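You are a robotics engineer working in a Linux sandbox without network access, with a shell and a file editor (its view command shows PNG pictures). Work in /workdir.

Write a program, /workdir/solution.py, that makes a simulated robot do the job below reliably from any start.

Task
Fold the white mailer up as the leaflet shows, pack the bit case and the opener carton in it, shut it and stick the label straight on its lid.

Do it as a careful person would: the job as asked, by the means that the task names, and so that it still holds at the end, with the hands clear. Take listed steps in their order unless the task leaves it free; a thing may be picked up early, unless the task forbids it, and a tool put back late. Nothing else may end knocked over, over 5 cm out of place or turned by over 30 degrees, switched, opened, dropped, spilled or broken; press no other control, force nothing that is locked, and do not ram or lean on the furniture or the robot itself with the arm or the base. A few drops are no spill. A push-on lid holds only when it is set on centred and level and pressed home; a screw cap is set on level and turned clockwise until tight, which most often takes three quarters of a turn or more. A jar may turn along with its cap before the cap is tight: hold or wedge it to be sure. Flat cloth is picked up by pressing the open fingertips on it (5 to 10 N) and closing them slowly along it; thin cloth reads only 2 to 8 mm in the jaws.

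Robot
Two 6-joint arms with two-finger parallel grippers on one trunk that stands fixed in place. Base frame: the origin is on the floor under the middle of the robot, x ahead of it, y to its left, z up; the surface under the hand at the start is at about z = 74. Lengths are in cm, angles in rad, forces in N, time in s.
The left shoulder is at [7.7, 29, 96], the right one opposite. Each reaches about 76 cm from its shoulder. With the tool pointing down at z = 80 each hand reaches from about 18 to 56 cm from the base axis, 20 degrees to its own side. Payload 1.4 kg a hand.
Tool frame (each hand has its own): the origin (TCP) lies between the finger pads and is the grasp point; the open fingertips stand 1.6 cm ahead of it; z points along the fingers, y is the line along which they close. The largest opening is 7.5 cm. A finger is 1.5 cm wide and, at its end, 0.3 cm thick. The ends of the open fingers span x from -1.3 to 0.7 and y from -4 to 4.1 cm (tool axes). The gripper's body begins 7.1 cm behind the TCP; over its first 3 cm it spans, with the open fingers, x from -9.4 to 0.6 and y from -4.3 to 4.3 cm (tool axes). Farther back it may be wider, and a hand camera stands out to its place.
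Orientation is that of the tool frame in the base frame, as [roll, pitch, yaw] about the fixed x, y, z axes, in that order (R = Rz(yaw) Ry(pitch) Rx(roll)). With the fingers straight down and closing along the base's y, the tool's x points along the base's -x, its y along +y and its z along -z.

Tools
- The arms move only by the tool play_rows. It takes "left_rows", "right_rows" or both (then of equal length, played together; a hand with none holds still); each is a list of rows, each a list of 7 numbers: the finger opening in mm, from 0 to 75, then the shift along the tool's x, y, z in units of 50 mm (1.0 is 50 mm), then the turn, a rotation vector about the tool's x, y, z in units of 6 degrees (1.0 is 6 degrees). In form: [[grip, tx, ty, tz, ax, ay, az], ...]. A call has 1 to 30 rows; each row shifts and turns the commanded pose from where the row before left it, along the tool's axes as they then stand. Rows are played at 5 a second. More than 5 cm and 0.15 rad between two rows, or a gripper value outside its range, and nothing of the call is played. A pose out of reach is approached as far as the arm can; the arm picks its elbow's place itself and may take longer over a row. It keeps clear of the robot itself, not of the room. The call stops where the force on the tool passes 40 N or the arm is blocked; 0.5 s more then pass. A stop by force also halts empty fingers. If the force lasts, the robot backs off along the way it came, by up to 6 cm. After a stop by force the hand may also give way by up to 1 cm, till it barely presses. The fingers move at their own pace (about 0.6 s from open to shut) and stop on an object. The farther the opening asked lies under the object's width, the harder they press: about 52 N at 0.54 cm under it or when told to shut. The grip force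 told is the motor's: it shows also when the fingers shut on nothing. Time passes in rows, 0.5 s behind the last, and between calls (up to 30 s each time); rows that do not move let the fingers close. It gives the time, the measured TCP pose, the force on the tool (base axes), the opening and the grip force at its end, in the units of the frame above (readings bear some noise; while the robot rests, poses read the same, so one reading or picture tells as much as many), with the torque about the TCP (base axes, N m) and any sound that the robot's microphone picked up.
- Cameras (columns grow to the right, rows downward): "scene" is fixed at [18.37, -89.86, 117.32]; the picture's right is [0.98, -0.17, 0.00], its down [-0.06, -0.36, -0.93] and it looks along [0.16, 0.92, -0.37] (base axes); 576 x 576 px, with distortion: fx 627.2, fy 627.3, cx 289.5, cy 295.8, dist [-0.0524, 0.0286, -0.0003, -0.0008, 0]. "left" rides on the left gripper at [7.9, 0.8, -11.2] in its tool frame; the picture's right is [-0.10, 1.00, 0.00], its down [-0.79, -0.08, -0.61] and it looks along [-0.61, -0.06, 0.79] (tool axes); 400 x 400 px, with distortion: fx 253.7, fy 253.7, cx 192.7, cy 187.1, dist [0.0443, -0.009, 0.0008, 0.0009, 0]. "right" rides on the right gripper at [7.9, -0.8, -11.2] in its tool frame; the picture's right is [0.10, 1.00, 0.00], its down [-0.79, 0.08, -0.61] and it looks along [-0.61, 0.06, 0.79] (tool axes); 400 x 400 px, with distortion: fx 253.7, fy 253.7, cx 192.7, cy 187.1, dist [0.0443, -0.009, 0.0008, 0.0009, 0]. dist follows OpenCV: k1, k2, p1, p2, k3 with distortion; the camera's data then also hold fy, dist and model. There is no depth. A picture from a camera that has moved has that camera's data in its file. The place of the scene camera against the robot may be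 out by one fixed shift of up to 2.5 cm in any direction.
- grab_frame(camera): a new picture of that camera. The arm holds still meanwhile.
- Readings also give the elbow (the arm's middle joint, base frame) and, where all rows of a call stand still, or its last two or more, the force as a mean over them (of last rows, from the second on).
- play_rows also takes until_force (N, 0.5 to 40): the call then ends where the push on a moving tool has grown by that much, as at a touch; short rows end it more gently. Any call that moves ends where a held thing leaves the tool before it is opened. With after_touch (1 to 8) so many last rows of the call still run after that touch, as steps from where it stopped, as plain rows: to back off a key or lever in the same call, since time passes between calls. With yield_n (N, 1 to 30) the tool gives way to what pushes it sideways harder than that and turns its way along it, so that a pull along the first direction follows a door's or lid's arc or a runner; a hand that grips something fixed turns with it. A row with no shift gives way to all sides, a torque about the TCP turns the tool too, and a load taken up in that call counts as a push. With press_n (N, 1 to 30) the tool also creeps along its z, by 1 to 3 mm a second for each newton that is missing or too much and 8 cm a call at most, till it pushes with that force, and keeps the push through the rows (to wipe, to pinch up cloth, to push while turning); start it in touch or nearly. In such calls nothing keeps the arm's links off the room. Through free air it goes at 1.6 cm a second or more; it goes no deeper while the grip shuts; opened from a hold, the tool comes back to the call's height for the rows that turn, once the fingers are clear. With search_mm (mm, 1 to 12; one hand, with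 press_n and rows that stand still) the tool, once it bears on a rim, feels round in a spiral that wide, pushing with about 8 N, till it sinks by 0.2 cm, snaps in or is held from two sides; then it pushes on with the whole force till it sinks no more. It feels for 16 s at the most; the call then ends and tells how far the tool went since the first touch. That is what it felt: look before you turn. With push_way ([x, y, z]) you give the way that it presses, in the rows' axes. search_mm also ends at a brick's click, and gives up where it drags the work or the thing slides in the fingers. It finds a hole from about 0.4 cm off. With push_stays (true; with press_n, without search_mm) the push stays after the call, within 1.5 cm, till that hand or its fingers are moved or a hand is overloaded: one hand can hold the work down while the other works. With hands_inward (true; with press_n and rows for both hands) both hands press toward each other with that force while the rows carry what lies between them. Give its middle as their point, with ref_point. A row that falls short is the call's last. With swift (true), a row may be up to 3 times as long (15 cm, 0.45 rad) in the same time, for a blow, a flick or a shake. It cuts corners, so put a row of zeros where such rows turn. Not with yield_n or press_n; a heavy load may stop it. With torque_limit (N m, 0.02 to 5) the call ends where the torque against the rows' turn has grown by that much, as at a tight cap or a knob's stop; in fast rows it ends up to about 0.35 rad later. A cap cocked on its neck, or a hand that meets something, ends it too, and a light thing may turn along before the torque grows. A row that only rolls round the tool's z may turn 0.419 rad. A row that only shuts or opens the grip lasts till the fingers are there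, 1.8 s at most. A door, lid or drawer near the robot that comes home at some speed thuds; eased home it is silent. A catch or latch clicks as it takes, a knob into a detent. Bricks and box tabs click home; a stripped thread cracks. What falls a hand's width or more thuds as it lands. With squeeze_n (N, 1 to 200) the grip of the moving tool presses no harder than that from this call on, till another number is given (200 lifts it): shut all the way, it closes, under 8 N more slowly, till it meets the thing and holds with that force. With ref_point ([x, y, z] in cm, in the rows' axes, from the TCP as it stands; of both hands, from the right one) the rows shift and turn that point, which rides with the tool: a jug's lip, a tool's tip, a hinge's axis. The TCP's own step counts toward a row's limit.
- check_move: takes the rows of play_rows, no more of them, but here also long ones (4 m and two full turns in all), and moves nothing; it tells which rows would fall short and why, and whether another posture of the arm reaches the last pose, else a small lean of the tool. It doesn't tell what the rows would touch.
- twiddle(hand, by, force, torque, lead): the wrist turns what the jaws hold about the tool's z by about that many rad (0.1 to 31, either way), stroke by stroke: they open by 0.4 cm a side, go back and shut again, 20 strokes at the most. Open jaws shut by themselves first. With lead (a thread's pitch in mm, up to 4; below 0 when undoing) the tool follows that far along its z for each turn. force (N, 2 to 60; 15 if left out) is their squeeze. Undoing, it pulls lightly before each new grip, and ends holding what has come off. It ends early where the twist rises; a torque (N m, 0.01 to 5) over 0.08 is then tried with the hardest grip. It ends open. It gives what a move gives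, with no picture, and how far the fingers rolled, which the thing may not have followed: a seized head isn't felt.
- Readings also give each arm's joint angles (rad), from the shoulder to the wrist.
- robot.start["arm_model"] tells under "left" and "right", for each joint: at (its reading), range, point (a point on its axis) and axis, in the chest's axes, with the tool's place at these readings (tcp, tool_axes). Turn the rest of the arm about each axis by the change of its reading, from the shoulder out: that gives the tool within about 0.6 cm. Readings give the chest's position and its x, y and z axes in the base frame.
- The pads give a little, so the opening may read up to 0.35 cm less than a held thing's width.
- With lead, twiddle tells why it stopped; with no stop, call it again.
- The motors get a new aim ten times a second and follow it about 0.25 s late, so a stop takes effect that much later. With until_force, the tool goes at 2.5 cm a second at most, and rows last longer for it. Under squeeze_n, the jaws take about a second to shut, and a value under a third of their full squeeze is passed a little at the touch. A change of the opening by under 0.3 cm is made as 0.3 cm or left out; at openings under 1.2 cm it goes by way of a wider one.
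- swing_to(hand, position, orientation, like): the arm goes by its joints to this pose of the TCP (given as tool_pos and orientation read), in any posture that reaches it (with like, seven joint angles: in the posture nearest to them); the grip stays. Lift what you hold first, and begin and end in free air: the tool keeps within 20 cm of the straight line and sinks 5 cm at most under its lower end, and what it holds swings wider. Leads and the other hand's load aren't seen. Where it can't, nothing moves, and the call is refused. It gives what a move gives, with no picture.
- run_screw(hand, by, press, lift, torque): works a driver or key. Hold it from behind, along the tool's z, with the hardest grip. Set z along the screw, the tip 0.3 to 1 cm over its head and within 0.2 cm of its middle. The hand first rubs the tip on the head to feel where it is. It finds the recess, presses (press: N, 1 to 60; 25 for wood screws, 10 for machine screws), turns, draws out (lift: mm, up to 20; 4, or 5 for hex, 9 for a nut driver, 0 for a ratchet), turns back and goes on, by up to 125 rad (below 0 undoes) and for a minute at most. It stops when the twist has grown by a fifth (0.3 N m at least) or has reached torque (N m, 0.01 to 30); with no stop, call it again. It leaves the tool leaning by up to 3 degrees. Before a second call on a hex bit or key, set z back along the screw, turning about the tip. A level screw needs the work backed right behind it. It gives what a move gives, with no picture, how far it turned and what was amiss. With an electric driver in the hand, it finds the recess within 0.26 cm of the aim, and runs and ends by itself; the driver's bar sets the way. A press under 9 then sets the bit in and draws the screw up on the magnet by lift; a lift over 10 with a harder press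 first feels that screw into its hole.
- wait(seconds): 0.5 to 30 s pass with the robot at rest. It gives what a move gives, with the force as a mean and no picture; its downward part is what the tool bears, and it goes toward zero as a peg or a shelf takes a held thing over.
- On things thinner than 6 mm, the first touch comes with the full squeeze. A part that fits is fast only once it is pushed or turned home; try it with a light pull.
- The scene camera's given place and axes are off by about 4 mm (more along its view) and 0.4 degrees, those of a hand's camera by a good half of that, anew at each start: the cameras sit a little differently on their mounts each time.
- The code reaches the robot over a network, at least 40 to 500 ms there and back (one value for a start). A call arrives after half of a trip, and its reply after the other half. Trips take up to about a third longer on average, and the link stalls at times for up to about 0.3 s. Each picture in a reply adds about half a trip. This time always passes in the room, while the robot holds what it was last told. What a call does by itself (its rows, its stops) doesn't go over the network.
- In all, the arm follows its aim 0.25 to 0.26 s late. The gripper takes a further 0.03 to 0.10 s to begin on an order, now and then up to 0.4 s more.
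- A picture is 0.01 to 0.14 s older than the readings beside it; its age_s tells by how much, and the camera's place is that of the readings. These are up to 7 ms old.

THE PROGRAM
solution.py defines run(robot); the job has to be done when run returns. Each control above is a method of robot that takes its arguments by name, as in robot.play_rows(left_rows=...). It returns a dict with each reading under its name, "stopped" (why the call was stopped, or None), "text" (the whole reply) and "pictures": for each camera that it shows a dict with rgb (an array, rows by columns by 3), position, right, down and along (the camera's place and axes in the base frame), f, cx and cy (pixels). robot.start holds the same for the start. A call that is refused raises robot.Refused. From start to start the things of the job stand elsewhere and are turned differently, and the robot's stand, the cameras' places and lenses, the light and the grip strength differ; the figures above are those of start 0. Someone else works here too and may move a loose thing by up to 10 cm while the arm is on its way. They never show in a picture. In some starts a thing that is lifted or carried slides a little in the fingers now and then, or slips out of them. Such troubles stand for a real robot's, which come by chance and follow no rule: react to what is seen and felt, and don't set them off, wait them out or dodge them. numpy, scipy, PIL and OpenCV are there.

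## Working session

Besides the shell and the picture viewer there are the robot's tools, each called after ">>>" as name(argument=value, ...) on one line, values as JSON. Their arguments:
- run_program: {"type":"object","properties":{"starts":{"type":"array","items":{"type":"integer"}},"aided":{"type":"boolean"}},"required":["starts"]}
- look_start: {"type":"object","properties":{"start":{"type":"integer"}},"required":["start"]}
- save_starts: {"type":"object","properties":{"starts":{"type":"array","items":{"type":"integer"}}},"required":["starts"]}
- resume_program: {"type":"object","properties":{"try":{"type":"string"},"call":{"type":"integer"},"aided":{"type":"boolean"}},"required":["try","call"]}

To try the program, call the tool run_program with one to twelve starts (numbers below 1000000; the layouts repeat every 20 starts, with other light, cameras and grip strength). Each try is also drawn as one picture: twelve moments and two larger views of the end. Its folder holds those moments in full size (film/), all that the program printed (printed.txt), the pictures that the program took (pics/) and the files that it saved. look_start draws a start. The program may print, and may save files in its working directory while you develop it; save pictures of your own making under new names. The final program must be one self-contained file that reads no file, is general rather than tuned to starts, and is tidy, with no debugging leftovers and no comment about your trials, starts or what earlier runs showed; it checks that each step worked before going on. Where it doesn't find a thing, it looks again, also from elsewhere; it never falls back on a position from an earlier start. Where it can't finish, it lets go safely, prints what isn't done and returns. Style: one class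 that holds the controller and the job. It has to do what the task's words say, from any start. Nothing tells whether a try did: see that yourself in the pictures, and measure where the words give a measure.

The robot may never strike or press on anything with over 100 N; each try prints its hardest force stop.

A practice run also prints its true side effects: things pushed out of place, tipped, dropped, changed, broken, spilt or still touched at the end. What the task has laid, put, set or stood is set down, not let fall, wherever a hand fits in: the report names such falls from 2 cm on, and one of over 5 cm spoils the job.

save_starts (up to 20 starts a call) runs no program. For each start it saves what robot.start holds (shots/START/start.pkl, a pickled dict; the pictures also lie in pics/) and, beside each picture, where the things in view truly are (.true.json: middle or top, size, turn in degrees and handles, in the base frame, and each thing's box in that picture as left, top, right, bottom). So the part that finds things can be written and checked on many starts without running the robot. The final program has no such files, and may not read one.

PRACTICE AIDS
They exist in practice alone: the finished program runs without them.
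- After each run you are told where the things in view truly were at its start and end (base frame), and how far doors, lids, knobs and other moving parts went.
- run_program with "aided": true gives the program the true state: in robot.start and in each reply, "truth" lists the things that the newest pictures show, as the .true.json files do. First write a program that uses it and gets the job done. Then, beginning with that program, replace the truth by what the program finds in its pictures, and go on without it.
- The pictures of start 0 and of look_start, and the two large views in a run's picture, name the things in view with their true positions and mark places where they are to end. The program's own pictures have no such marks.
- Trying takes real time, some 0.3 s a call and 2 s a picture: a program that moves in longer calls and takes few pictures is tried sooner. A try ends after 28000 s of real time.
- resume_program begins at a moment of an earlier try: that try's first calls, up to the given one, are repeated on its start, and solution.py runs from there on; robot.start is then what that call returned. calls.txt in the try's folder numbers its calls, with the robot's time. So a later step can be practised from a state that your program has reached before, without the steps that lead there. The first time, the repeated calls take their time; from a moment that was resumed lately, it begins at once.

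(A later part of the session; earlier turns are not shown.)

```bash
cd /workdir && sed -n 400,760p src/4_steps.py
```

```text
        """The right hand, pinching the front wall, puts the box in its first place and holds it down."""
        if not self.holds(RIGHT):
            self.take_front_wall()
        self.go(RIGHT, front_pinch(92, 1))
        self.box = FIRST_PLACE + (1, 0, 0)
        self.go(RIGHT, front_pinch(92, 1), front_pinch(92, 15), step=1)

    def hold_by_side(self, target=SECOND_PLACE):
        """The left hand, pinching the side wall, takes the box to the target frame and holds it down."""
        if not self.holds(LEFT, 0.6, 1.3):
            self.fly(LEFT, side_pinch(LEFT, 11), side_pinch(LEFT, 8), grip=35)
            self.go(LEFT, side_pinch(LEFT))
            self.pinch(LEFT, 'the side wall', 0.6, 1.3)
        if self.holds(RIGHT):
            self.go(RIGHT, front_pinch(90), grip=30)
            self.go(RIGHT, front_pinch(90, radius=9), (vec(-8, -16, 14), tool(45, 20)), free=True)
        elif target[1] < self.box[1]:
            self.fly(RIGHT, sided(RIGHT, *PARKED), frame=target)
        self.go(LEFT, side_pinch(LEFT, 3.6))
        self.box = target.copy()
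        self.go(LEFT, side_pinch(LEFT, 3.6), side_pinch(LEFT), side_pinch(LEFT, force=12), step=2)
        self.expect(self.holds(LEFT, 0.6, 1.3), 'the side wall slipped from the fingers')

    # ------------------------------------------------------------ tuck flap, packing, wings, shutting

    def crease_tuck(self):
        self.withdraw(RIGHT, to=PARKED)
        self.hold_by_side(TUCK_PLACE)
        self.withdraw(RIGHT)
        self.look()
        back, lid = self.lid_angles()
        self.fly(RIGHT, tuck_pinch(back, lid, 32, 4, -16), tuck_pinch(back, lid, 32, y=-11), grip=75, step=2.5)
        self.go(RIGHT, tuck_pinch(back, lid, 32), step=1.5)
        self.pinch(RIGHT, 'the tuck flap')
        self.go(RIGHT, *[tuck_pinch(back, lid + (47 - lid) * part, 32 + 78 * part) for part in np.linspace(0.1, 1, 10)])
        self.wait(3)
        self.go(RIGHT, *[tuck_pinch(back, 47 + (lid - 47) * part, 110 - 48 * part) for part in np.linspace(0.2, 1, 5)])
        self.set_grip(30, RIGHT)
        self.go(RIGHT, tuck_pinch(back, lid, 62, 5, -12), free=True)
        self.folds['tuck'] = 58
        self.withdraw(RIGHT)
        self.look({'tuck': (0, 20, 40, 60)})
        self.expect(self.folds['tuck'] > 45, 'the tuck flap springs back')

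    def stand_box(self):
        """Leave the box standing in its last place, with both hands free to look at it."""
        self.withdraw(*[hand for hand in HANDS if not self.holds(hand, most=1.3)])
        if not self.holds(LEFT, most=1.3):
            self.look()
        if self.holds(LEFT, most=1.3) or (np.abs(self.box - LAST_PLACE) > (2.5, 3.5, 10)).any():
            self.hold_by_side(LAST_PLACE)
            self.go(LEFT, side_pinch(LEFT))
            self.set_grip(35, LEFT)
            self.go(LEFT, side_pinch(LEFT, 11), free=True)
            self.withdraw(*HANDS)
            self.look()

    def packing_place(self):
        return vec(*to_base(self.box, PACKING_PLACE)[:2], self.box[2] - 90)

    def pack(self, name):
        self.stand_box()
        self.withdraw(RIGHT, to=PARKED)
        if np.linalg.norm(self.items[name][:2] - self.box[:2]) > 7:
            axes, place = self.pick(name, self.packing_place())
            beside = to_frame(place, to_base(self.box, (-2, 20.5, 3.7))), axes
            self.carry([*self.swing(LEFT, beside, place), shifted(beside, z=6), (9.7 * EZ, axes)], place)
            self.set_down(place, LEVELS[name])
        else:
            self.fly(LEFT, (12 * EZ, tool(-90, 0)), grip=75)
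        seen = spot(self.shoot(LEFT), name, LEVELS[name])
        self.go(LEFT, shifted(self.aim(LEFT), x=-1, y=18), step=4, free=True)
        if not seen or np.linalg.norm(seen[0][:2] - self.box[:2]) > 5:
            self.items[name] = vec(*to_base(self.box, 20 * EY)[:2], 0)
            self.expect(False, f'the {name} is not in the box')

    def centre_carton(self):
        """Take the packed carton by its sides and shift it to the middle, where the lid's wings pass its ends."""
        name, place, axes = 'opener carton', self.packing_place(), tool(0, 22)

        def way(share, z):
            return vec(-share * self.carton_offset, 0, LEVELS[name] + z), axes

        approach = [(to_frame(place, to_base(self.box, point)), axes) for point in ((-4, 14, 13), (-3, 0, 12))]
        self.withdraw(RIGHT, to=PARKED)
        self.fly(LEFT, *approach, way(0, 6), grip=66, frame=place)
        seen = spot(self.shoot(LEFT), name, LEVELS[name])
        self.expect(seen and abs(wrap(seen[0][2] - place[2], 180)) < 20, f'the {name} does not lie along the box')
        carton = vec(*to_base(place, to_frame(place, (*seen[0][:2], TABLE)) * EY)[:2], place[2])
        carton[2] += wrap(seen[0][2] - place[2], 180)
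        self.go(LEFT, way(0.5, 6), way(0.5, 0.7), step=0.5, frame=carton, until_force=15)
        self.grip_item(name)
        self.go(LEFT, way(0.4, 1.5), way(-0.5, 1.5), way(-0.5, 0.6), step=0.5, frame=place)
        self.set_grip(10 * self.opening(LEFT) + 10, LEFT, squeeze_n=200)
        self.go(LEFT, way(-0.5, 6), *approach[::-1], free=True, frame=place)
        self.withdraw(*HANDS)
        self.look()

    def crease_wings(self):
        """Pinch both wings and twist each in turn, while the other hand steadies the lid."""
        back, lid = self.lid_angles()

        def wing(hand, angle, **offsets):
            return wing_pinch(hand, back, lid, angle, **offsets)

        self.both(lambda hand: self.swing(hand, wing(hand, 28, aside=3.5, along=11)) + [wing(hand, 28, aside=2)],
                  grip=75)
        self.both(lambda hand: [wing(hand, 28), wing(hand, 35)], step=1.2)
        self.set_grip(0, LEFT, RIGHT)
        self.expect(self.holds(LEFT) and self.holds(RIGHT), 'a hand missed its wing')
        self.move({LEFT: [wing(LEFT, angle) for angle in np.linspace(45, 120, 9)], RIGHT: [wing(RIGHT, 40)]})
        self.wait(3)
        self.move({LEFT: [wing(LEFT, angle) for angle in np.linspace(110, 45, 8)],
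                   RIGHT: [wing(RIGHT, angle) for angle in np.linspace(40, 120, 9)]})
        self.wait(3)
        self.move({LEFT: [wing(LEFT, angle) for angle in np.linspace(50, 65, 6)],
                   RIGHT: [wing(RIGHT, angle) for angle in np.linspace(110, 65, 6)]})
        self.set_grip(30, LEFT, RIGHT)
        self.both(lambda hand: [wing(hand, 65, depth=8), wing(hand, 50, depth=10)], free=True)
        self.folds.update({'left wing': 62, 'right wing': 62})

    def swing_lid(self, angle, rest, pull=0):
        """Clamp both wings against the lid, so that they stay square, and bend the lid; it springs back to rest.

        Opening the lid pushes the box away, which a pull towards the robot makes up for.
        """
        back, lid = np.minimum(self.lid_angles(), 137)

        def clamp(places, grip=None, **options):
            ways = {hand: [wing_clamp(hand, back, *place, grip) for place in places] for hand in HANDS}
            self.both(lambda hand: [way for way, _ in ways[hand]], grip=ways[LEFT][-1][1], **options)

        clamp([(lid, 11.5, 3.5)], 55)
        clamp([(lid, 8.5, 3.5), (lid, 6.1, 3.3)], 55, step=1)
        for y, over in ((5.6, 2.8), (5, 2), (4.6, 1.3)):
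            clamp([(lid, y, over)], step=0.5)
        for part in np.linspace(lid, angle, 13)[1:].reshape(3, 4):
            self.box[0] -= pull / 3
            clamp([(between, 4.6, 1.3) for between in part])
        self.wait(4)
        clamp([(angle + (rest - angle) * part, y, over)
               for part, y, over in ((0.2, 5.8, 2.8), (0.55, 8, 3.2), (0.7, 10, 3.2))], 40, step=1.2)
        self.both(lambda hand: [shifted(self.aim(hand), y=SIDE[hand], z=5)], free=True)
        self.folds.update({'back': 87, 'lid': rest - 87, 'left wing': 95, 'right wing': 95})
        self.withdraw(*HANDS)
        self.look(WINGS_DOUBTS)

    def fold_wings(self):
        """Turn the wings in and leave the lid leaning forwards; if it leans that way already, open it first."""
        if self.folds['lid'] > 0:
            self.swing_lid(52, 70, self.box[0] + 2 - LAST_PLACE[0])
        elif self.folds['lid'] < -15:
            self.stand_box()
        if abs(self.carton_offset) > 0.8:
            self.centre_carton()
        if min(self.folds[f'{hand} wing'] for hand in HANDS) < 45:
            self.crease_wings()
            self.look()
        self.swing_lid(135, 105)
        self.expect(min(self.folds[f'{hand} wing'] for hand in HANDS) > 83, 'the wings spring back')
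        self.expect(abs(self.carton_offset) < 1.1, 'the opener carton has slid under a wing')

    def lower_lid(self):
        """Lower the lid with the left hand while the right steers the tuck flap in behind the front wall."""
        back, lid, tuck = 88, self.lid_angles()[1], self.folds['tuck']
        start = tuck_push(back, lid, tuck, 1.2)
        self.move({LEFT: self.swing(LEFT, (vec(10, 12, 14), tool(-90, 45))) + [lid_push(back, lid, off=2.5)],
                   RIGHT: self.swing(RIGHT, shifted(start, y=-14, z=1)) + [shifted(start, y=-4, z=2)]},
                  grip=0, free=True)
        self.go(RIGHT, shifted(start, z=0.7), *[tuck_push(back, angle, tuck + 0.35 * (angle - lid), 1.2)
                                                for angle in np.linspace(lid, 126, 5)], step=1)
        self.go(LEFT, lid_push(back, 122, off=2), lid_push(back, 122), lid_push(back, 128), step=0.8)
        self.move({LEFT: [lid_push(back, angle) for angle in (132, 136, 140)],
                   RIGHT: [tuck_push(back, angle, tuck + 8, 1.2) for angle in (130, 132, 134)]}, step=0.8)
        self.move({LEFT: [lid_push(back, 140)],
                   RIGHT: [tuck_push(back, 136, tuck - 12, 2.5), tuck_push(back, 139, tuck - 10),
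                           *[tuck_push(back, 139, angle) for angle in np.linspace(tuck, 118, 6)]]}, step=0.7, free=True)
        for angle, bend, radius in ((142, 120, 3.8), (147, 120, 3.6), (152, 118, 3.3), (156, 114, 2.9), (159, 109, 2.5)):
            self.move({LEFT: [lid_push(back, angle + 1.5)], RIGHT: [tuck_push(back, angle, bend, radius)]},
                      step=0.5, free=True)
        self.go(RIGHT, shifted(self.aim(RIGHT), x=-2, z=0.6), (vec(-8, -8, 12), self.aim(RIGHT)[1]), step=1)

    def shut(self):
        """Lower the lid, press it home and feel that it is down. A lid that has sprung out is creased anew."""
        if 30 < self.folds['lid'] < 59:
            self.fold_wings()
        if self.folds['lid'] < 59:
            self.lower_lid()
        else:
            self.fly(LEFT, (vec(2, 12, 15), tool(-90, 45)), lid_push(88, 135), lid_push(88, 150), grip=0)
        self.go(LEFT, *[lid_push(88, angle) for angle in (167, 174, 180)], lid_push(88, 180, 15), step=0.5)
        self.wait(6)
        down = self.tip(LEFT)[0][2] < LID_TOP + 0.95
        self.go(LEFT, *[lid_push(88, angle) for angle in (180, 170, 160, 130)], step=0.7)
        self.folds.update({'back': 89, 'lid': 92, 'tuck': 88, 'left wing': 90, 'right wing': 90})
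        self.withdraw(*HANDS)
        self.look(LID_DOUBTS)
        self.expect(down and self.folds['lid'] > 82, 'the lid does not shut')

    # ------------------------------------------------------------ the label

    def label_grasp(self, label):
        """The droop and the hold that leave the right arm most room both to peel the label and to lay it."""
        def room(choice):
            droop, hold = choice
            grip = vec(LABEL_GRIP, 0, LABEL_HEIGHT), label_axes(droop, hold[2])
            peel = [shifted(grip, x=x, z=z) for x, z in ((-4, 4), (-4, 0.8), (0, 0), (1, 8))]
            lay = [label_way(hold, 7), label_way(hold, 0.7), shifted(label_way(hold, 1.8), x=-3)]
            return min(self.slack(RIGHT, peel, label), self.slack(RIGHT, lay, self.box), 0.2) - droop / 500

        return max(((droop, vec(LABEL_GRIP, 0, skew)) for droop in range(25, 61, 5) for skew in range(10, 36, 5)),
                   key=room)

    def peel_label(self):
        label = self.find(RIGHT, 'label')
        droop, hold = self.label_grasp(label)
        grip = vec(LABEL_GRIP, 0, LABEL_HEIGHT), label_axes(droop, hold[2])
        self.fly(RIGHT, shifted(grip, x=-4, z=4), shifted(grip, x=-4, z=0.8), grip=30, frame=label)
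        self.go(RIGHT, shifted(grip, x=-2, z=0.3), grip, step=0.8, frame=label, until_force=20)
        self.set_grip(0, RIGHT)
        self.go(RIGHT, *[shifted(grip, x=x, z=z) for x, z in ((0, 1), (0.3, 2.5), (0.8, 4.5), (1, 7), (0, 9))],
                step=0.6, frame=label)
        shot = self.shoot(RIGHT)
        points = to_base(label, list(itertools.product((1, 2, 3), (-2, 0, 2), [LABEL_HEIGHT])))
        self.expect((sample(shot['light'], project(shot, points)) > 0).mean() < 0.3, 'the label stayed on its feeder')
        self.label_hold = hold

    def hold_up_label(self):
        self.fly(RIGHT, (vec(37, -8.5, 11), rot_z(65) @ label_axes(18, 0)), grip=0, step=2.5, frame=ORIGIN)

    def measure_hold(self, hold):
        """Show the label to the left camera, to see how it really sits in the right hand."""
        self.hold_up_label()
        point, axes = self.tip(RIGHT, ORIGIN)
        plane = axes @ label_axes(0, hold[2]).T @ rot_y(4)
        for view in (tool(-60, 20), tool(-40, 24)):
            self.fly(LEFT, (point - hold[0] * plane[:, 0] - 11 * view[:, 2], view), grip=75, frame=ORIGIN)
            seen = spot(seen_from(self.shoot_past_fingers(LEFT), point + TABLE * EZ, plane), 'label')
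            if seen and seen[1] < 0.8 and np.linalg.norm(seen[0][:2] - VIEW_CENTRE[:2]) < 5:
                grip = to_frame(seen[0], VIEW_CENTRE)[:2]
                hold = vec(*np.clip(hold[:2], grip - 0.4, grip + 0.4), hold[2] - seen[0][2])
                break
        self.withdraw(LEFT)
        return hold

    def label_on_lid(self):
        """Whether the left camera sees print at the label's place."""
        centre = to_base(self.box, LABEL_PLACE)
        self.fly(LEFT, self.overlook(LEFT, centre - TABLE * EZ, 12), grip=75, frame=ORIGIN)
        shot = seen_from(self.shoot(LEFT), centre, rot_z(self.box[2]))
        light = top_view(shot, shot['light'], VIEW_CENTRE[0] + np.arange(-4, 4, 0.1), np.arange(-3, 3, 0.1), 0)
        return (light < cv2.blur(light, (15, 15)) - 0.1).mean() > 0.04

    def lay_label(self):
        """Lay the label down from its far end, hold that end down with the left hand and let go.

        The right fingers then shut again, so that they still have the label if it clings to them.
        """
        hold = self.measure_hold(self.label_hold)
        self.look()
        self.fly(RIGHT, label_way(hold, 8), step=2.5)
        self.go(RIGHT, *[label_way(hold, height) for height in np.linspace(3.5, 0.7, 5)], step=0.5)
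        self.fly(LEFT, lid_touch(LEFT, 2.2, 9, 5), lid_touch(LEFT, 2.2, z=2), grip=0)
        self.go(LEFT, lid_touch(LEFT, 2.2), lid_touch(LEFT, 2.2, force=6), step=0.6)
        release = label_way(hold, 1.2)
        self.go(RIGHT, release, grip=12)
        self.go(RIGHT, shifted(release, x=-3, z=0.6), step=0.5, free=True)
        self.go(RIGHT, shifted(release, x=-3, z=4), free=True)
        self.hold_up_label()
        self.go(LEFT, lid_touch(LEFT, 2.2), lid_touch(LEFT, 2.2, z=4), free=True)
        self.expect(self.label_on_lid(), 'the label is not seen on the lid')

    def rub_label(self):
        """Rub the label flat while the right hand holds the box."""
        self.withdraw(*HANDS)
        self.look(LID_DOUBTS)
        self.press(RIGHT, [lid_touch(RIGHT, 0, -6, 4), lid_touch(RIGHT, 0, -5.4)], 13, grip=0)
        self.fly(LEFT, lid_touch(LEFT, 3.2, 9, 5), lid_touch(LEFT, 3.2, z=2), grip=0)
        for y in (0, 1.8, -1.8):
            self.go(LEFT, *[lid_touch(LEFT, x, y, z, force) for x, z, force in (
                (3.2, 0.8, 0), (3.2, 0, 0), (3.2, 0, 4), (-3.6, 0, 4), (-3.6, 0, 0), (-3.6, 0.8, 0))], step=1)
        self.go(LEFT, lid_touch(LEFT, -3, z=3), lid_touch(LEFT, 0, 12, 8), free=True)
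        self.go(RIGHT, lid_touch(RIGHT, 0, -5.4), lid_touch(RIGHT, 0, -6, 4), free=True)
        self.withdraw(*HANDS)
        self.look(LID_DOUBTS)
        self.expect(self.folds['lid'] > 82, 'the lid has come open')
        self.expect(self.label_on_lid(), 'the label is not seen on the lid')
        self.withdraw(LEFT)

    # ------------------------------------------------------------ the whole job

    def prepare(self):
        """Find the blank and choose its place: nearer, clear of the leaflet, but with its floor still on the table."""
        self.find_blank()
        self.table_front = max(self.table_front, to_base(self.box, RIM_POINTS)[:, 0].min())
        self.flat_place = vec(np.clip(self.box[0] - 6, 28.3, 35.5), 0, 0)
        self.survey(WIDE_STATIONS)

    def square_blank(self):
        self.centre()
        self.survey(CLOSE_STATIONS)

    def steps(self):
        """Each step's name, its method, and the angles at which a failed attempt may leave its folds."""
        return [
            ('find the mailer', self.prepare, None),
            ('make room', self.clear_table, None),
            ('square the mailer', self.square_blank, None),
            ('fold the back wall', self.fold_back_wall,
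             {'back': range(0, 110, 12), 'lid': range(-30, 31, 15), **WING_DOUBTS}),
            ('fold the front wall', self.fold_front_wall, {'front': range(0, 110, 12)}),
            ('fold the left side', lambda: self.fold_side(LEFT), side_doubts(LEFT)),
            ('fold the right side', lambda: self.fold_side(RIGHT), side_doubts(RIGHT)),
            ('crease the tuck flap', self.crease_tuck, {'tuck': range(0, 70, 15)}),
            ('pack the bit case', lambda: self.pack('bit case'), {}),
            ('pack the opener carton', lambda: self.pack('opener carton'), {}),
            ('fold the wings', self.fold_wings, WINGS_DOUBTS),
            ('shut the lid', self.shut, LID_DOUBTS),
            ('peel the label', self.peel_label, {}),
            ('lay the label on the lid', self.lay_label, None),
            ('rub the label down', self.rub_label, None)]

    def let_go(self):
        """Put back what is being carried and take both hands off the work."""
        if self.carried:
            name, axes, _ = self.carried
            self.carry([shifted(self.tip(LEFT), z=10 - self.tip(LEFT)[0][2])], self.box)
            self.carry(self.swing(LEFT, (10 * EZ, axes), self.items[name]), self.items[name])
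            self.set_down(self.items[name], 0)
        for hand in HANDS:
            self.back_out(hand)

    def attempt(self, name, *actions):
        try:
            for action in actions:
                action()
        except (RuntimeError, self.robot.Refused) as trouble:
            print(f'Trying to {name}: {trouble}.')
            return False
        return True

    def complete(self, name, step, doubts):
        """Do a step; after a failure, let go, see how things stand and take it up again."""
        def review():
            if doubts is not None:
                self.withdraw(*HANDS)
                self.look(doubts)

        return self.attempt(name, step) or any(self.attempt(name, self.let_go, review, step) for _ in range(5))

    def run(self):
        steps = self.steps()
        while steps and self.complete(*steps[0]):
            del steps[0]
        if steps:
            any(self.attempt('let go', self.let_go) for _ in range(3))
            print('Not done: ' + ', '.join(name for name, *_ in steps) + '.')


def run(robot):
    MailerJob(robot).run()
```

```bash
cd /workdir && cat lg.sh sum.sh; cat tmp/redo_look.py; cat tmp/lk1.py; cat dev/dbg.py
```

```text
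#!/bin/bash
# lg.sh RUN START FROM [TO]
sed -n "/^== $3 /,/^== ${4:-zzz} /p" /workdir/runs/$1_start$2/log.txt | grep -v '^misfits\|^$' | sed 's/\. / /g; s/\.\]/]/g; s/-0 /0 /g; s/-0\]/0]/g; s/ e\[0 0 0 *\]//g' | cut -c1-${W:-200}
#!/bin/bash
# sum.sh RUN : stages, failures and label result for every start of a run
for d in /workdir/runs/$1_start*; do echo "## ${d##*/}: $(grep '^==' $d/log.txt | awk '{printf "%s:%s ",$2,$4}')"; grep -h '^!!!!\|^LABEL\|^HOLD\|^GRASP\|leant\|thud\|Traceback' $d/log.txt | cut -c1-${W:-190} | head -${N:-12}; done
from f20 import *
import time
np.set_printoptions(precision=1)
def shots_of(D):
    shots=[redo(dict(s),D['hues']) for s in D['shots'][-3:]]
    for s in shots:
        c=s['mount']['camera']; s['eye'],s['axes']=camera_pose(s['mount'],D['errors'][c])
        if c in HANDS:
            tips = TIP + np.outer((-0.5, 0.5), D['open'][c] * EY)
            first, last = np.sort(project({**s, **s['mount']}, tips)[:, 0]).astype(int)
            s['light'][262:] = s['light'][140:, :first + 8] = s['light'][140:, last - 8:] = -5
    return shots
if __name__=='__main__':
  n=0
  for f in sys.argv[1:]:
    D=pickle.load(open(f,'rb')); T=D['truth']
    if not T: continue
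    st=fit_mailer(shots_of(D),dict(D['prior']),D['doubts'] or {}); n+=1
    old=frame_of(D['result'])-frame_of(T); new=frame_of(st)-frame_of(T) if st else vec(9,9,9)
    diff={k:(round(st[k]),round(D['result'][k]),round(T[k])) for k in PANELS if st and k in T and abs(st[k]-D['result'][k])>5}
    if diff or (np.abs(new-old)>(.2,.2,1)).any(): print(f[-24:],D['where'],'old',old,'new',new,diff,flush=True)
  print(n,'looks')
from redo_look import *
import glob,collections,re
rows=collections.defaultdict(list)
for f in sorted(glob.glob('/workdir/runs/12[678]_*/look_*.pkl')+glob.glob('/workdir/runs/130_*/look_*.pkl')):
    D=pickle.load(open(f,'rb')); T=D['truth']
    if not T: continue
    c=np.vstack(mailer_corners(D['prior'])); S=D['shots'][-3:]
    for s in S: s['eye'],s['axes']=camera_pose(s['mount'],D['errors'][s['mount']['camera']])
    n=sum(((c-s['eye'])@s['axes'][:,2]).min()>5 for s in S)
    rows[(D['stage'],D['where'].split(':')[0],n)].append((f,np.abs(frame_of(D['prior'])-frame_of(T)),np.abs(frame_of(D['result'])-frame_of(T))))
for k,v in rows.items():
    p=np.array([x[1] for x in v]); r=np.array([x[2] for x in v]); print(k,len(v),'prior med',np.median(p,0),'max',p.max(0),'result med',np.median(r,0),'max',r.max(0))
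pickle.dump(dict(rows),open('lk1.pkl','wb'))
"""development harness: logging, checkpoints, truth for look()"""
import sys,os,re,pickle,inspect,builtins,traceback,time,copy
sys.path.insert(0,'/workdir/dev')
import job
from job import *
np.set_printoptions(suppress=True,precision=1,linewidth=220)
NAME={'front':'front wall','back':'back wall','lid':'lid','tuck':'tuck flap'}
for h in HANDS: NAME.update({f'{h} {a}':f'{h} {b}' for a,b in (('front ear','front ear'),('back ear','back ear'),('wing','lid wing'),('outer','outer wall'),('top','wall top'),('inner','inner wall'))})
SHORT={k:k.replace('left ','L').replace('right ','R').replace('front ear','fe').replace('back ear','be') for k in NAME}
KEYS='prepare clear square back front left right tuck case carton wings shut peel label rub'.split()
PLUMB={'expect','look','dump','carry','find','survey','shoot_past_fingers','move','go','both','fly','press','set_grip','pinch','withdraw','play','g','<lambda>','log_call','clamp','wait','shoot','grip_item','route','<dictcomp>','<listcomp>'}
_log=open('log.txt','w')
def log(*a): builtins.print(*a,file=_log,flush=True)
class Count:
    def __init__(s,r): s._r=r; s.n=0; s.start=r.start; s.Refused=r.Refused; s.truth={}; s.fresh=set(); s.upd(r.start); s.clock=0
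    def upd(s,r):
        s.clock=r.get('clock',0) or getattr(s,'clock',0); s.fresh=set()
        for t in r.get('truth') or []: k=t['name'].replace('white mailer ',''); s.truth[k]=t; s.fresh.add(k)
    def __getattr__(s,k):
        f=getattr(s._r,k)
        def g(**kw):
            s.n+=1; r=f(**kw); s.upd(r); return r
        return g
def true_frame(T):
    m=T['white mailer']; yaw=wrap(m['yaw']+90,180); est=[(yaw,1/0.3)]
    return vec(*m['centre'][:2],yaw)
class Dbg(MailerJob):
    use_truth=True
    def __init__(s,robot):
        super().__init__(Count(robot)); s.anchor=None; s.trace=[]; s.stage=''; s.nlook=0; s.shots=[]; s.last={}
    @property
    def aided(s): return bool(s.robot.truth)
    def true_box(s):
        T=s.robot.truth; f=true_frame(T); ys=[f[2]]; w=[1.]
        for k in ('front wall','back wall','left outer wall','right outer wall'):
            if k in s.robot.fresh:
                a=T[k]['axis']; ys.append(f[2]+wrap(np.degrees(np.arctan2(a[1],a[0]))-f[2],90)); w.append(1.)
        f[2]=np.average(ys,weights=w); return f
    def mine(s,f):
        if s.anchor is None: return f
        t,m=s.anchor; return vec(*to_base(m,to_frame(t,(f[0],f[1],TABLE)))[:2],f[2]+m[2]-t[2])
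    def true_state(s):
        T=s.robot.truth; st={k:T[v]['now'] for k,v in NAME.items() if v in T}; st.update(zip(('x','y','yaw'),s.mine(s.true_box()))); return st
    def where(s):
        for f in inspect.stack(0)[1:]:
            if f.function not in PLUMB and f.function!='where': return f'{f.function}:{f.lineno}'
    def report(s):
        if not s.aided: return ''
        st=s.true_state(); b=frame_of(st); out=[f"{SHORT[k]}{'' if NAME[k] in s.robot.fresh else '?'} {st[k]:.0f}" for k in NAME if k in st and abs(st[k]-s.last.get(k,0))>1.5]
        for k in NAME:
            if k in st and abs(st[k]-s.last.get(k,0))>1.5: s.last[k]=st[k]
        d=np.r_[to_frame(s.box,(b[0],b[1],TABLE))[:2],b[2]-s.box[2]]; tilt=s.robot.truth['white mailer']['tilt']
        for k in ITEMS:
            if k in s.robot.fresh and s.anchor is not None and s.stage in('case','carton','wings','shut'):
                v=s.robot.truth[k]; p=np.r_[to_frame(b,to_base(s.anchor[1],to_frame(s.anchor[0],v['centre']))),wrap(v['yaw']+s.anchor[1][2]-s.anchor[0][2]-b[2]-90,180)]
                if abs(p[1])<6 and np.abs((p-s.last.get(k,99))*(1,1,1,.1)).max()>0.25: out.append(f'{k[0]}{p}'); s.last[k]=p
        if np.abs((d-s.last.get('box',ORIGIN))*(1,1,0.2)).max()>0.15 or tilt: out.append(f'box{d}'+(f't{tilt}' if tilt else '')); s.last['box']=d
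        return '| '+' '.join(out) if out else ''
    def log_call(s,hands,stop=None):
        r=s.reading; t=f"{s.robot.n} [{r['clock']:.0f}] {s.where()}"
        for h in hands:
            p,R=s.tip(h); a=s.aim(h); t+=f" {h[0].upper()}{p} e{p-a[0]} F{(rot_z(-s.box[2])@r[h+'_contact_force']).round().astype(int)} o{r[h+'_opening']}"
        odd=[l[:130] for l in r['text'].split('\n') if not l.startswith(('left_','right_','chest','clock','stops so far','truth')) and 'joints allow' not in l and 'changed by as much' not in l and l.strip()]
        log(re.sub(r'\[ +','[',re.sub(r'  +',' ',t)),s.report(),*(['!!',stop] if stop else []),*odd)
        s.trace.append(dict(n=s.robot.n,stage=s.stage,where=s.where(),box=s.box.copy(),tips={h:s.tip(h,ORIGIN) for h in HANDS},open={h:s.opening(h) for h in HANDS},state=s.true_state() if s.aided else None,
            things={k:s.robot.truth[k] for k in SIZES if k in s.robot.fresh},reading={k:v for k,v in r.items() if k not in('pictures','truth','text')}))
    def play(s,path,**o):
        stop=super().play(path,**o); s.log_call(list(path[0]),stop); return stop
    def wait(s,t): super().wait(t); s.log_call([])
    def shoot(s,c):
        shot=super().shoot(c); s.shots.append(shot); s.fresh_truth=getattr(s,'fresh_truth',set())|s.robot.fresh; return shot
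    def dump(s,tag,**kw):
        slim=[{k:v for k,v in x.items() if k not in('hue','green','light')} for x in s.shots]; s.shots=[]; s.nlook+=1
        pickle.dump(dict(shots=slim,stage=s.stage,where=s.where(),hues=s.wood_hues,errors=s.errors,truth=s.true_state() if s.aided else None,fresh=s.fresh_truth,things={k:s.robot.truth.get(k) for k in SIZES},anchor=s.anchor,
            tips={h:s.tip(h,ORIGIN) for h in HANDS},open={h:s.opening(h) for h in HANDS},**kw),open(f'{tag}_{s.robot.n:03d}.pkl','wb')); s.fresh_truth=set()
    def survey(s,stations):
        s.shots=[]; cal=job.calibrate
        def spy(*a):
            out=cal(*a); log('misfits',[m['camera'][0] for m,*_ in a[0]],out[2]); return out
        job.calibrate=spy
        try: super().survey(stations)
        finally: job.calibrate=cal; s.dump('survey',box=s.box.copy())
        if s.aided: s.anchor=(s.true_box(),s.box.copy()); log('anchor',s.anchor)
        for h in HANDS: log(h,np.degrees(s.errors[h][:6]),s.errors[h][6:]/ERROR_SPREAD[6:])
    def find(s,hand,name,near=None):
        s.shots=[]
        try:
            f=super().find(hand,name,near)
            if s.aided and name in s.robot.truth:
                t=s.robot.truth[name]; g=s.mine(vec(*t['centre'][:2],t['yaw']+90*(name=='label'))); log('found',name,f,'error',(f-g)[:2].round(2).tolist(),round(wrap(f[2]-g[2],180),1),'pictures',len(s.shots))
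            return f
        finally: s.dump('find',name=name)
    def look(s,doubts=None):
        s.shots=[]; prior=dict(s.folds,x=s.box[0],y=s.box[1],yaw=s.box[2]); fe,mo=job.fit_edges,job.match_outline; q=[]
        def spy(*a):
            out=fe(*a); q.append(f'{(np.abs(out[2])<0.7).sum()}/{len(out[2])}'); return out
        def spy2(*a):
            out=mo(*a); q.append(f'w{out[1]:.2f}'); return out
        job.fit_edges,job.match_outline=spy,spy2
        try: super().look(doubts)
        finally:
            job.fit_edges,job.match_outline=fe,mo; s.dump('look',prior=prior,doubts=doubts,result=dict(s.folds,x=s.box[0],y=s.box[1],yaw=s.box[2]))
            t=f"{s.robot.n} LOOK {s.where()} {s.box} "+' '.join(f'{SHORT[k]}{v:.0f}' for k,v in s.folds.items() if k in SHORT and abs(v-prior[k])>2.5)+' '+' '.join(q)+(f' off{s.carton_offset:.1f}' if getattr(s,'carton_offset',0) else '')
            if s.aided:
                st=s.true_state(); t+=f' ERR {s.box-frame_of(st)} '+' '.join(f'{SHORT[k]}{s.folds[k]-st[k]:+.0f}' for k in NAME if k in st and abs(s.folds[k]-st[k])>3.5)
            log(re.sub(r'\[ +','[',re.sub(r'  +',' ',t)))
    def attempt(s,name,*actions):
        def wrapped(a):
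            def f():
                try: a()
                except (RuntimeError,s.robot.Refused) as e:
                    log('!!!! FAIL',name,e,[f'{x.name}:{x.lineno}' for x in traceback.extract_tb(e.__traceback__)[1:] if x.name not in PLUMB]); pickle.dump(s.trace,open('trace.pkl','wb'))
                    s.shots=[]; s.shoot('scene'); s.dump('fail'); raise
            return f
        return super().attempt(name,*map(wrapped,actions))
    def steps(s): return [x for x,k in zip(super().steps(),KEYS) if k in s.todo]
    def complete(s,name,*a):
        s.stage=KEYS[[x[0] for x in MailerJob.steps(s)].index(name)]; s.save(s.stage); return super().complete(name,*a)
    def measure_hold(s,hold):
        s.shots=[]; out=super().measure_hold(hold); n=len(s.shots); s.dump('hold'); t=s.robot.truth.get('label'); p,R=s.tip(RIGHT,ORIGIN); F=R@label_axes(0,hold[2]).T
        log('HOLD',hold,out,'pictures',n,*(['true skew',round(np.degrees(np.arctan2(F[1,0],F[0,0]))+hold[2]-(t['yaw']+90),1),t['centre'],t['tilt'],p] if t else [])); return out
    def label_grasp(s,label):
        out=super().label_grasp(label); log('GRASP',out); return out
    def label_on_lid(s):
        try: return super().label_on_lid()
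        finally:
            s.dump('done')
            if s.aided: t=s.robot.truth['label']; b=s.true_box(); log('LABEL',to_frame(b,t['centre']),round(wrap(t['yaw']+90-b[2],180),1),t['tilt'])
    def look_flat(s):
        super().look_flat(); s.shots=[]; log('FLAT',s.box,s.report())
    def save(s,name):
        d={k:v for k,v in s.__dict__.items() if k not in('robot','trace','shots','reading')}
        pickle.dump((d,s.robot.n,s.robot.truth),open(f'ck_{name}.pkl','wb')); pickle.dump(s.trace,open('trace.pkl','wb')); log('==',name,'call',s.robot.n)
    def load(s,run,name):
        d,s.robot.n,s.robot.truth=pickle.load(open(f'/workdir/runs/{run}/ck_{name}.pkl','rb')); s.robot.upd(s.robot.start); s.__dict__.update(d); s.fresh_truth=set()
def run_stages(robot,resume=None,upto='rub',cls=Dbg,begin=None,**attrs):
    j=cls(robot); first=0
    if resume: j.load(*resume); first=KEYS.index(begin or resume[1])
    j.__dict__.update(attrs); j.todo=KEYS[first:KEYS.index(upto)+1]
    try: j.run(); j.save('end')
    except Exception as e:
        log(traceback.format_exc()[-900:]); print('CRASH',j.stage,repr(e)); pickle.dump(j.trace,open('trace.pkl','wb'))

class Watch(Dbg):
    """keeps the truth fresh with scene pictures in the named methods"""
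    watch=('swing_lid',)
    def play(s,path,**o):
        stop=MailerJob.play(s,path,**o)
        if s.where().split(':')[0] in s.watch: r=s.reading; s.robot.grab_frame(camera='scene'); s.reading=r
        s.log_call(list(path[0]),stop); return stop

class WatchLabel(Dbg):
    def play(s,path,**o):
        stop=MailerJob.play(s,path,**o); on=s.where().split(':')[0] in ('lay_label',)
        if on: r=s.reading; s.robot.grab_frame(camera='left'); s.robot.grab_frame(camera='scene'); s.reading=r
        s.log_call(list(path[0]),stop)
        if on and s.aided:
            t=s.robot.truth['label']; b=s.true_box(); log('    label',to_frame(b,t['centre']),round(wrap(t['yaw']+90-b[2],180),1),t['tilt'],t['size'])
        return stop
```

```bash
cd /workdir && W=210 ./lg.sh 130 105 left right | cut -c1-210 | grep -n -i -E "Trying|stop|look|==" | head -60
```

```text
1:== left call 179
5:185 LOOK fold_side:1574 [40.2 3.9 9.9] front89 back89 Lfe-31 Rfe-30 w0.02 254/295 ERR [0 -0.1 0.1] 
15:197 LOOK fold_side:1578 [40.3 3.8 9.8] back81 Rbe-43 w0.01 227/272 ERR [0 -0.1 0 ] 
19:201 [406] raise_flap:1504 R[-6.8 -4.9 3.4] F[1 -1 2] o0.24 | front 64 Ltop 2 Linner 2 Rfe -12 box[ 0.3 -0.6 -0.6] !! stopped in row 4 (right hand): the force on the tool changed by as much as was asked; the com
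22:206 LOOK raise_flap:1510 [41 -1.9 9.1] front80 back87 Lwing17 Louter3 Ltop-2 Linner-1 Rfe-23 w0.04 46/58 ERR [0.3 -5.2 0 ] front-10 back+6 Lwing+6 Ltop-9 Linner-8
30:216 LOOK review:1937 [40.7 3.2 9.4] front89 back81 Lfe81 Lwing14 Louter1 w0.02 322/377 ERR [0 -0.1 0.3] 
39:227 LOOK fold_side:1574 [40.7 3.4 8.8] w0.01 217/249 ERR [0 0.1 0.1] 
46:239 LOOK raise_flap:1510 [41.1 -0.6 7.1] front80 back89 Lwing16 Louter-3 Ltop-4 Linner-2 Rbe-48 w0.04 40/62 w0.04 49/71 ERR [0.4 -4.1 -0.9] front-10 back+8 Lwing+5 Louter-11 Ltop-11 Linner-8 Rbe-8
54:249 LOOK review:1937 [40.7 3.4 8 ] front89 back81 Lwing13 Louter0 Ltop-1 Linner1 Rbe-42 w0.02 319/373 ERR [0 -0.1 0 ] Lfe-4
63:260 LOOK fold_side:1574 [40.6 3.5 8.2] w0.01 216/265 ERR [0 0 0.1] Lfe-4
75:274 LOOK review:1937 [41.6 2.7 9.4] front72 Rfe-20 w0.02 313/361 ERR [-0.1 -0.1 0.2] Lfe-5
84:285 LOOK fold_side:1574 [40.4 3 8.2] front90 w0.01 219/255 ERR [0 -0.1 0.2] Lfe-5
91:294 LOOK raise_flap:1510 [40.4 0.9 8.7] front85 Lfe73 Lwing16 Ltop9 Linner9 Rfe-24 Rbe-35 w0.03 80/113 ERR [0 -2 0.6] front-5 Lfe-10 Lwing+5 Louter-4 Rfe-4
98:301 [576] roll_flap:1526 L[1.5 11.7 5.9] F[-2 3 6] o6.03 | Lfe 92 Lbe 90 Linner 6 !! stopped in row 2 (left hand): the force on the tool passed its limit at 43 N (the readings are from after the stop); the comm
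99:!!!! FAIL fold the left side a move was stopped (stopped in row 2 (left hand): the force on the tool passed its limit at 43 N (the readings are from after the stop); the commanded pose is now the measured one) 
106:311 LOOK review:1937 [41.9 0.8 3.5] back80 Lwing13 Louter46 Ltop0 Linner67 Rfe-20 Rbe-38 w0.07 219/252 ERR [0 -0.3 0.1] Ltop-9 Linner+64
115:322 LOOK fold_side:1574 [40 3.1 8 ] front91 w0.08 166/184 ERR [-0.2 -0.1 0.4] Ltop-10 Linner+63
140:347 [656] guide_wall:1536 L[3 8.9 1.6] F[-2 1 2] o1.03 | Linner 110 !! stopped in row 1 (left hand): the held thing left the tool; the commanded pose is now the measured one stopped in row 1 (left hand): the he
159:368 LOOK fold_side:1586 [40.4 3.3 7.2] Louter87 w0.02 168/187 ERR [0 -0.3 -0.1] 
160:== right call 368
```

```bash
cd /workdir/tmp && time python3 lk1.py 2>&1 | cut -c1-200; W=230 ../lg.sh 130 105 left right | sed -n 63,76p
```

```text
('back', 'lift_wing', np.int64(3)) 37 prior med [0. 0. 0.] max [0.1 0.1 0.5] result med [0.1 0.  0. ] max [0.1 0.1 0.4]
('back', 'drag_blank', np.int64(2)) 78 prior med [0.7 1.1 1.2] max [1.7 2.2 3.4] result med [0.1 0.1 0.2] max [0.4 0.3 0.6]
('back', 'fold_back_wall', np.int64(2)) 47 prior med [0.2 0.2 0.5] max [0.7 0.5 1.5] result med [0.1 0.1 0.2] max [0.2 0.3 0.5]
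('front', 'raise_front_wall', np.int64(2)) 35 prior med [0.4 0.8 0.4] max [1.6 1.5 1.1] result med [0.1 0.  0.2] max [0.2 0.2 0.6]
('left', 'fold_side', np.int64(2)) 110 prior med [0.2 0.2 0.6] max [1.2 1.1 2.4] result med [0.1 0.1 0.1] max [0.3 0.3 0.7]
('left', 'raise_flap', np.int64(2)) 37 prior med [0.2 0.3 1. ] max [0.6 0.8 1.5] result med [0.1 0.1 0.3] max [0.4 5.2 0.9]
('right', 'fold_side', np.int64(3)) 105 prior med [0.2 0.1 0.4] max [1.  0.6 3.3] result med [0.1 0.1 0.2] max [0.4 0.5 0.7]
('right', 'raise_flap', np.int64(3)) 34 prior med [0.1 0.3 0.4] max [0.7 0.6 0.9] result med [0.1 0.3 0.2] max [0.2 1.2 0.8]
('tuck', 'crease_tuck', np.int64(3)) 70 prior med [0.1 0.2 0.5] max [1.6 0.5 1.1] result med [0.2 0.1 0.3] max [1.9 0.5 1.2]
('case', 'stand_box', np.int64(3)) 36 prior med [0.1 0.2 0.3] max [0.6 0.5 1.1] result med [0.1 0.1 0.2] max [0.2 0.4 0.8]
('carton', 'stand_box', np.int64(3)) 36 prior med [0.1 0.1 0.2] max [0.2 0.5 1.3] result med [0.1 0.2 0.2] max [0.3 0.4 0.9]
('wings', 'stand_box', np.int64(3)) 38 prior med [0.1 0.2 0.2] max [3.2 0.4 0.9] result med [0.1 0.1 0.2] max [0.3 0.4 0.6]
('wings', 'fold_wings', np.int64(3)) 34 prior med [0.4 0.2 2.5] max [0.8 0.6 4.3] result med [0.1 0.1 0.3] max [0.5 0.9 1.7]
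('wings', 'swing_lid', np.int64(3)) 42 prior med [0.4 0.8 1.5] max [2.5 1.8 5.3] result med [0.1 0.1 0.2] max [0.3 0.3 1. ]
('shut', 'shut', np.int64(3)) 40 prior med [0.2 0.1 1.1] max [0.5 0.3 2.9] result med [0.1 0.1 0.2] max [0.2 0.4 0.6]
('label', 'lay_label', np.int64(3)) 33 prior med [0.1 0.1 0.2] max [0.2 0.4 0.6] result med [0.1 0.1 0.2] max [0.2 0.2 0.5]
('label', 'stick_label', np.int64(3)) 26 prior med [0.1 0.1 0.3] max [0.3 3.6 7.7] result med [0.1 0.1 0.2] max [0.3 0.3 0.7]
('right', 'review', np.int64(3)) 5 prior med [0.2 1.3 1.1] max [ 9.5  6.7 56. ] result med [0.2 0.2 0.1] max [ 7.8  7.9 23.8]
('back', 'review', np.int64(3)) 5 prior med [ 4.8 21.3 27.1] max [11.9 21.8 28.3] result med [ 4.8 21.6 27.2] max [ 4.8 21.8 28.3]
('carton', 'review', np.int64(3)) 2 prior med [0.1 0.1 0.3] max [0.1 0.2 0.3] result med [0.1 0.2 0.2] max [0.1 0.2 0.3]
('tuck', 'review', np.int64(3)) 2 prior med [0.2 0.4 1.8] max [0.3 0.9 3. ] result med [0.1 0.  0.1] max [0.1 0.1 0.1]
('wings', 'review', np.int64(3)) 4 prior med [0.1 0.1 0.4] max [0.4 0.3 1.1] result med [0.  0.1 0.2] max [0.2 0.1 0.4]
('wings', 'centre_carton', np.int64(3)) 3 prior med [0.7 0.1 1. ] max [0.8 0.2 1.2] result med [0.  0.1 0.1] max [0.1 0.1 0.4]
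('shut', 'review', np.int64(3)) 5 prior med [0.1 0.1 0.1] max [0.1 0.1 0.1] result med [0.2 0.  0.1] max [0.2 0.2 0.2]
('wings', 'load', np.int64(3)) 1 prior med [0.  0.  0.4] max [0.  0.  0.4] result med [0.1 0.2 0.3] max [0.1 0.2 0.3]
('case', 'review', np.int64(3)) 2 prior med [0.1 0.1 0.2] max [0.1 0.2 0.3] result med [0.1 0.2 0.2] max [0.2 0.3 0.2]
('left', 'review', np.int64(3)) 5 prior med [0.4 0.7 0.9] max [1.5 5.2 5.4] result med [0.  0.1 0.2] max [0.1 0.3 0.5]
('rub', 'rub_label', np.int64(3)) 24 prior med [0.1 0.1 0.2] max [0.3 0.6 0.5] result med [0.1 0.1 0.2] max [0.2 0.6 0.5]
260 LOOK fold_side:1574 [40.6 3.5 8.2] w0.01 216/265 ERR [0 0 0.1] Lfe-4
261 [504] raise_flap:1498 L[-1.1 25.1 1 ] e[-0.1 0.3 0 ] F[-3 -1 2] o0.0 | box[ 0   0  -0.1]
262 [507] raise_flap:1501 R[-7.3 -4.5 6.2] e[-0.4 0 -0.2] F[0 -1 -3] o0.24 | front 60 box[-0.4 -0.1 -0.8]t3
263 [509] raise_flap:1502 L[-1 20.8 0.7] e[0 0.2 -0.2] F[-1 1 2] o0.0 | box[-0.5 -0.4 -1 ]t3
264 [512] raise_flap:1504 R[-6.4 -2.9 4.1] e[0.5 1.6 1.1] F[-9 -2 14] o0.24 | front 63 Louter 5 Ltop 3 Linner 3 Rfe -10 Rbe -38 box[ 1  -0.6  1 ]t1
!!!! FAIL fold the left side the mailer does not come down on the table ['fold_side:1581', 'raise_flap:1505']
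266 [514] back_out:1045 L[-0.8 20.9 0.6] e[0.1 0.1 -0.1] F[2 3 -2] o0.0 | box[ 1  -0.6  1 ]t1
267 [516] back_out:1050 L[-1.1 26.1 14.9] e[-0.2 -0.1 -0.1] F[1 1 -2] o0.0 | Louter 0 Linner 1 box[ 1.2 -0.6  1 ]
268 [517] back_out:1045 R[-6.3 -2.7 4.2] e[-0.1 0.2 0.1] F[0 -1 4] o0.24 | front 62
269 [519] back_out:1047 R[-6.3 -2.7 4.3] e[0 0.2 0.2] F[0 0 0] o2.75 | front 73 Rfe -19
270 [521] back_out:1050 R[-8.9 -7.3 14.8] e[-0.2 0 -0.2] F[1 0 -3] o2.75 | Ltop 1 box[ 1  -0.8  1 ]
271 [525] review:1936 L[-1.1 21 15.1] e[-0.1 0 0.1] F[4 0 1] o7.44 R[-1 -21 15.1] e[0 0 0.1] F[-5 -2 -1] o7.5 
274 LOOK review:1937 [41.6 2.7 9.4] front72 Rfe-20 w0.02 313/361 ERR [-0.1 -0.1 0.2] Lfe-5
275 [530] take_front_wall:1455 R[-7.9 -4.5 8.2] e[0.1 0 0 ] F[1 1 -1] o7.5 | box[ 0.1  0.1 -0.2]
real	0m3.324s
user	0m1.755s
sys	0m1.094s
```

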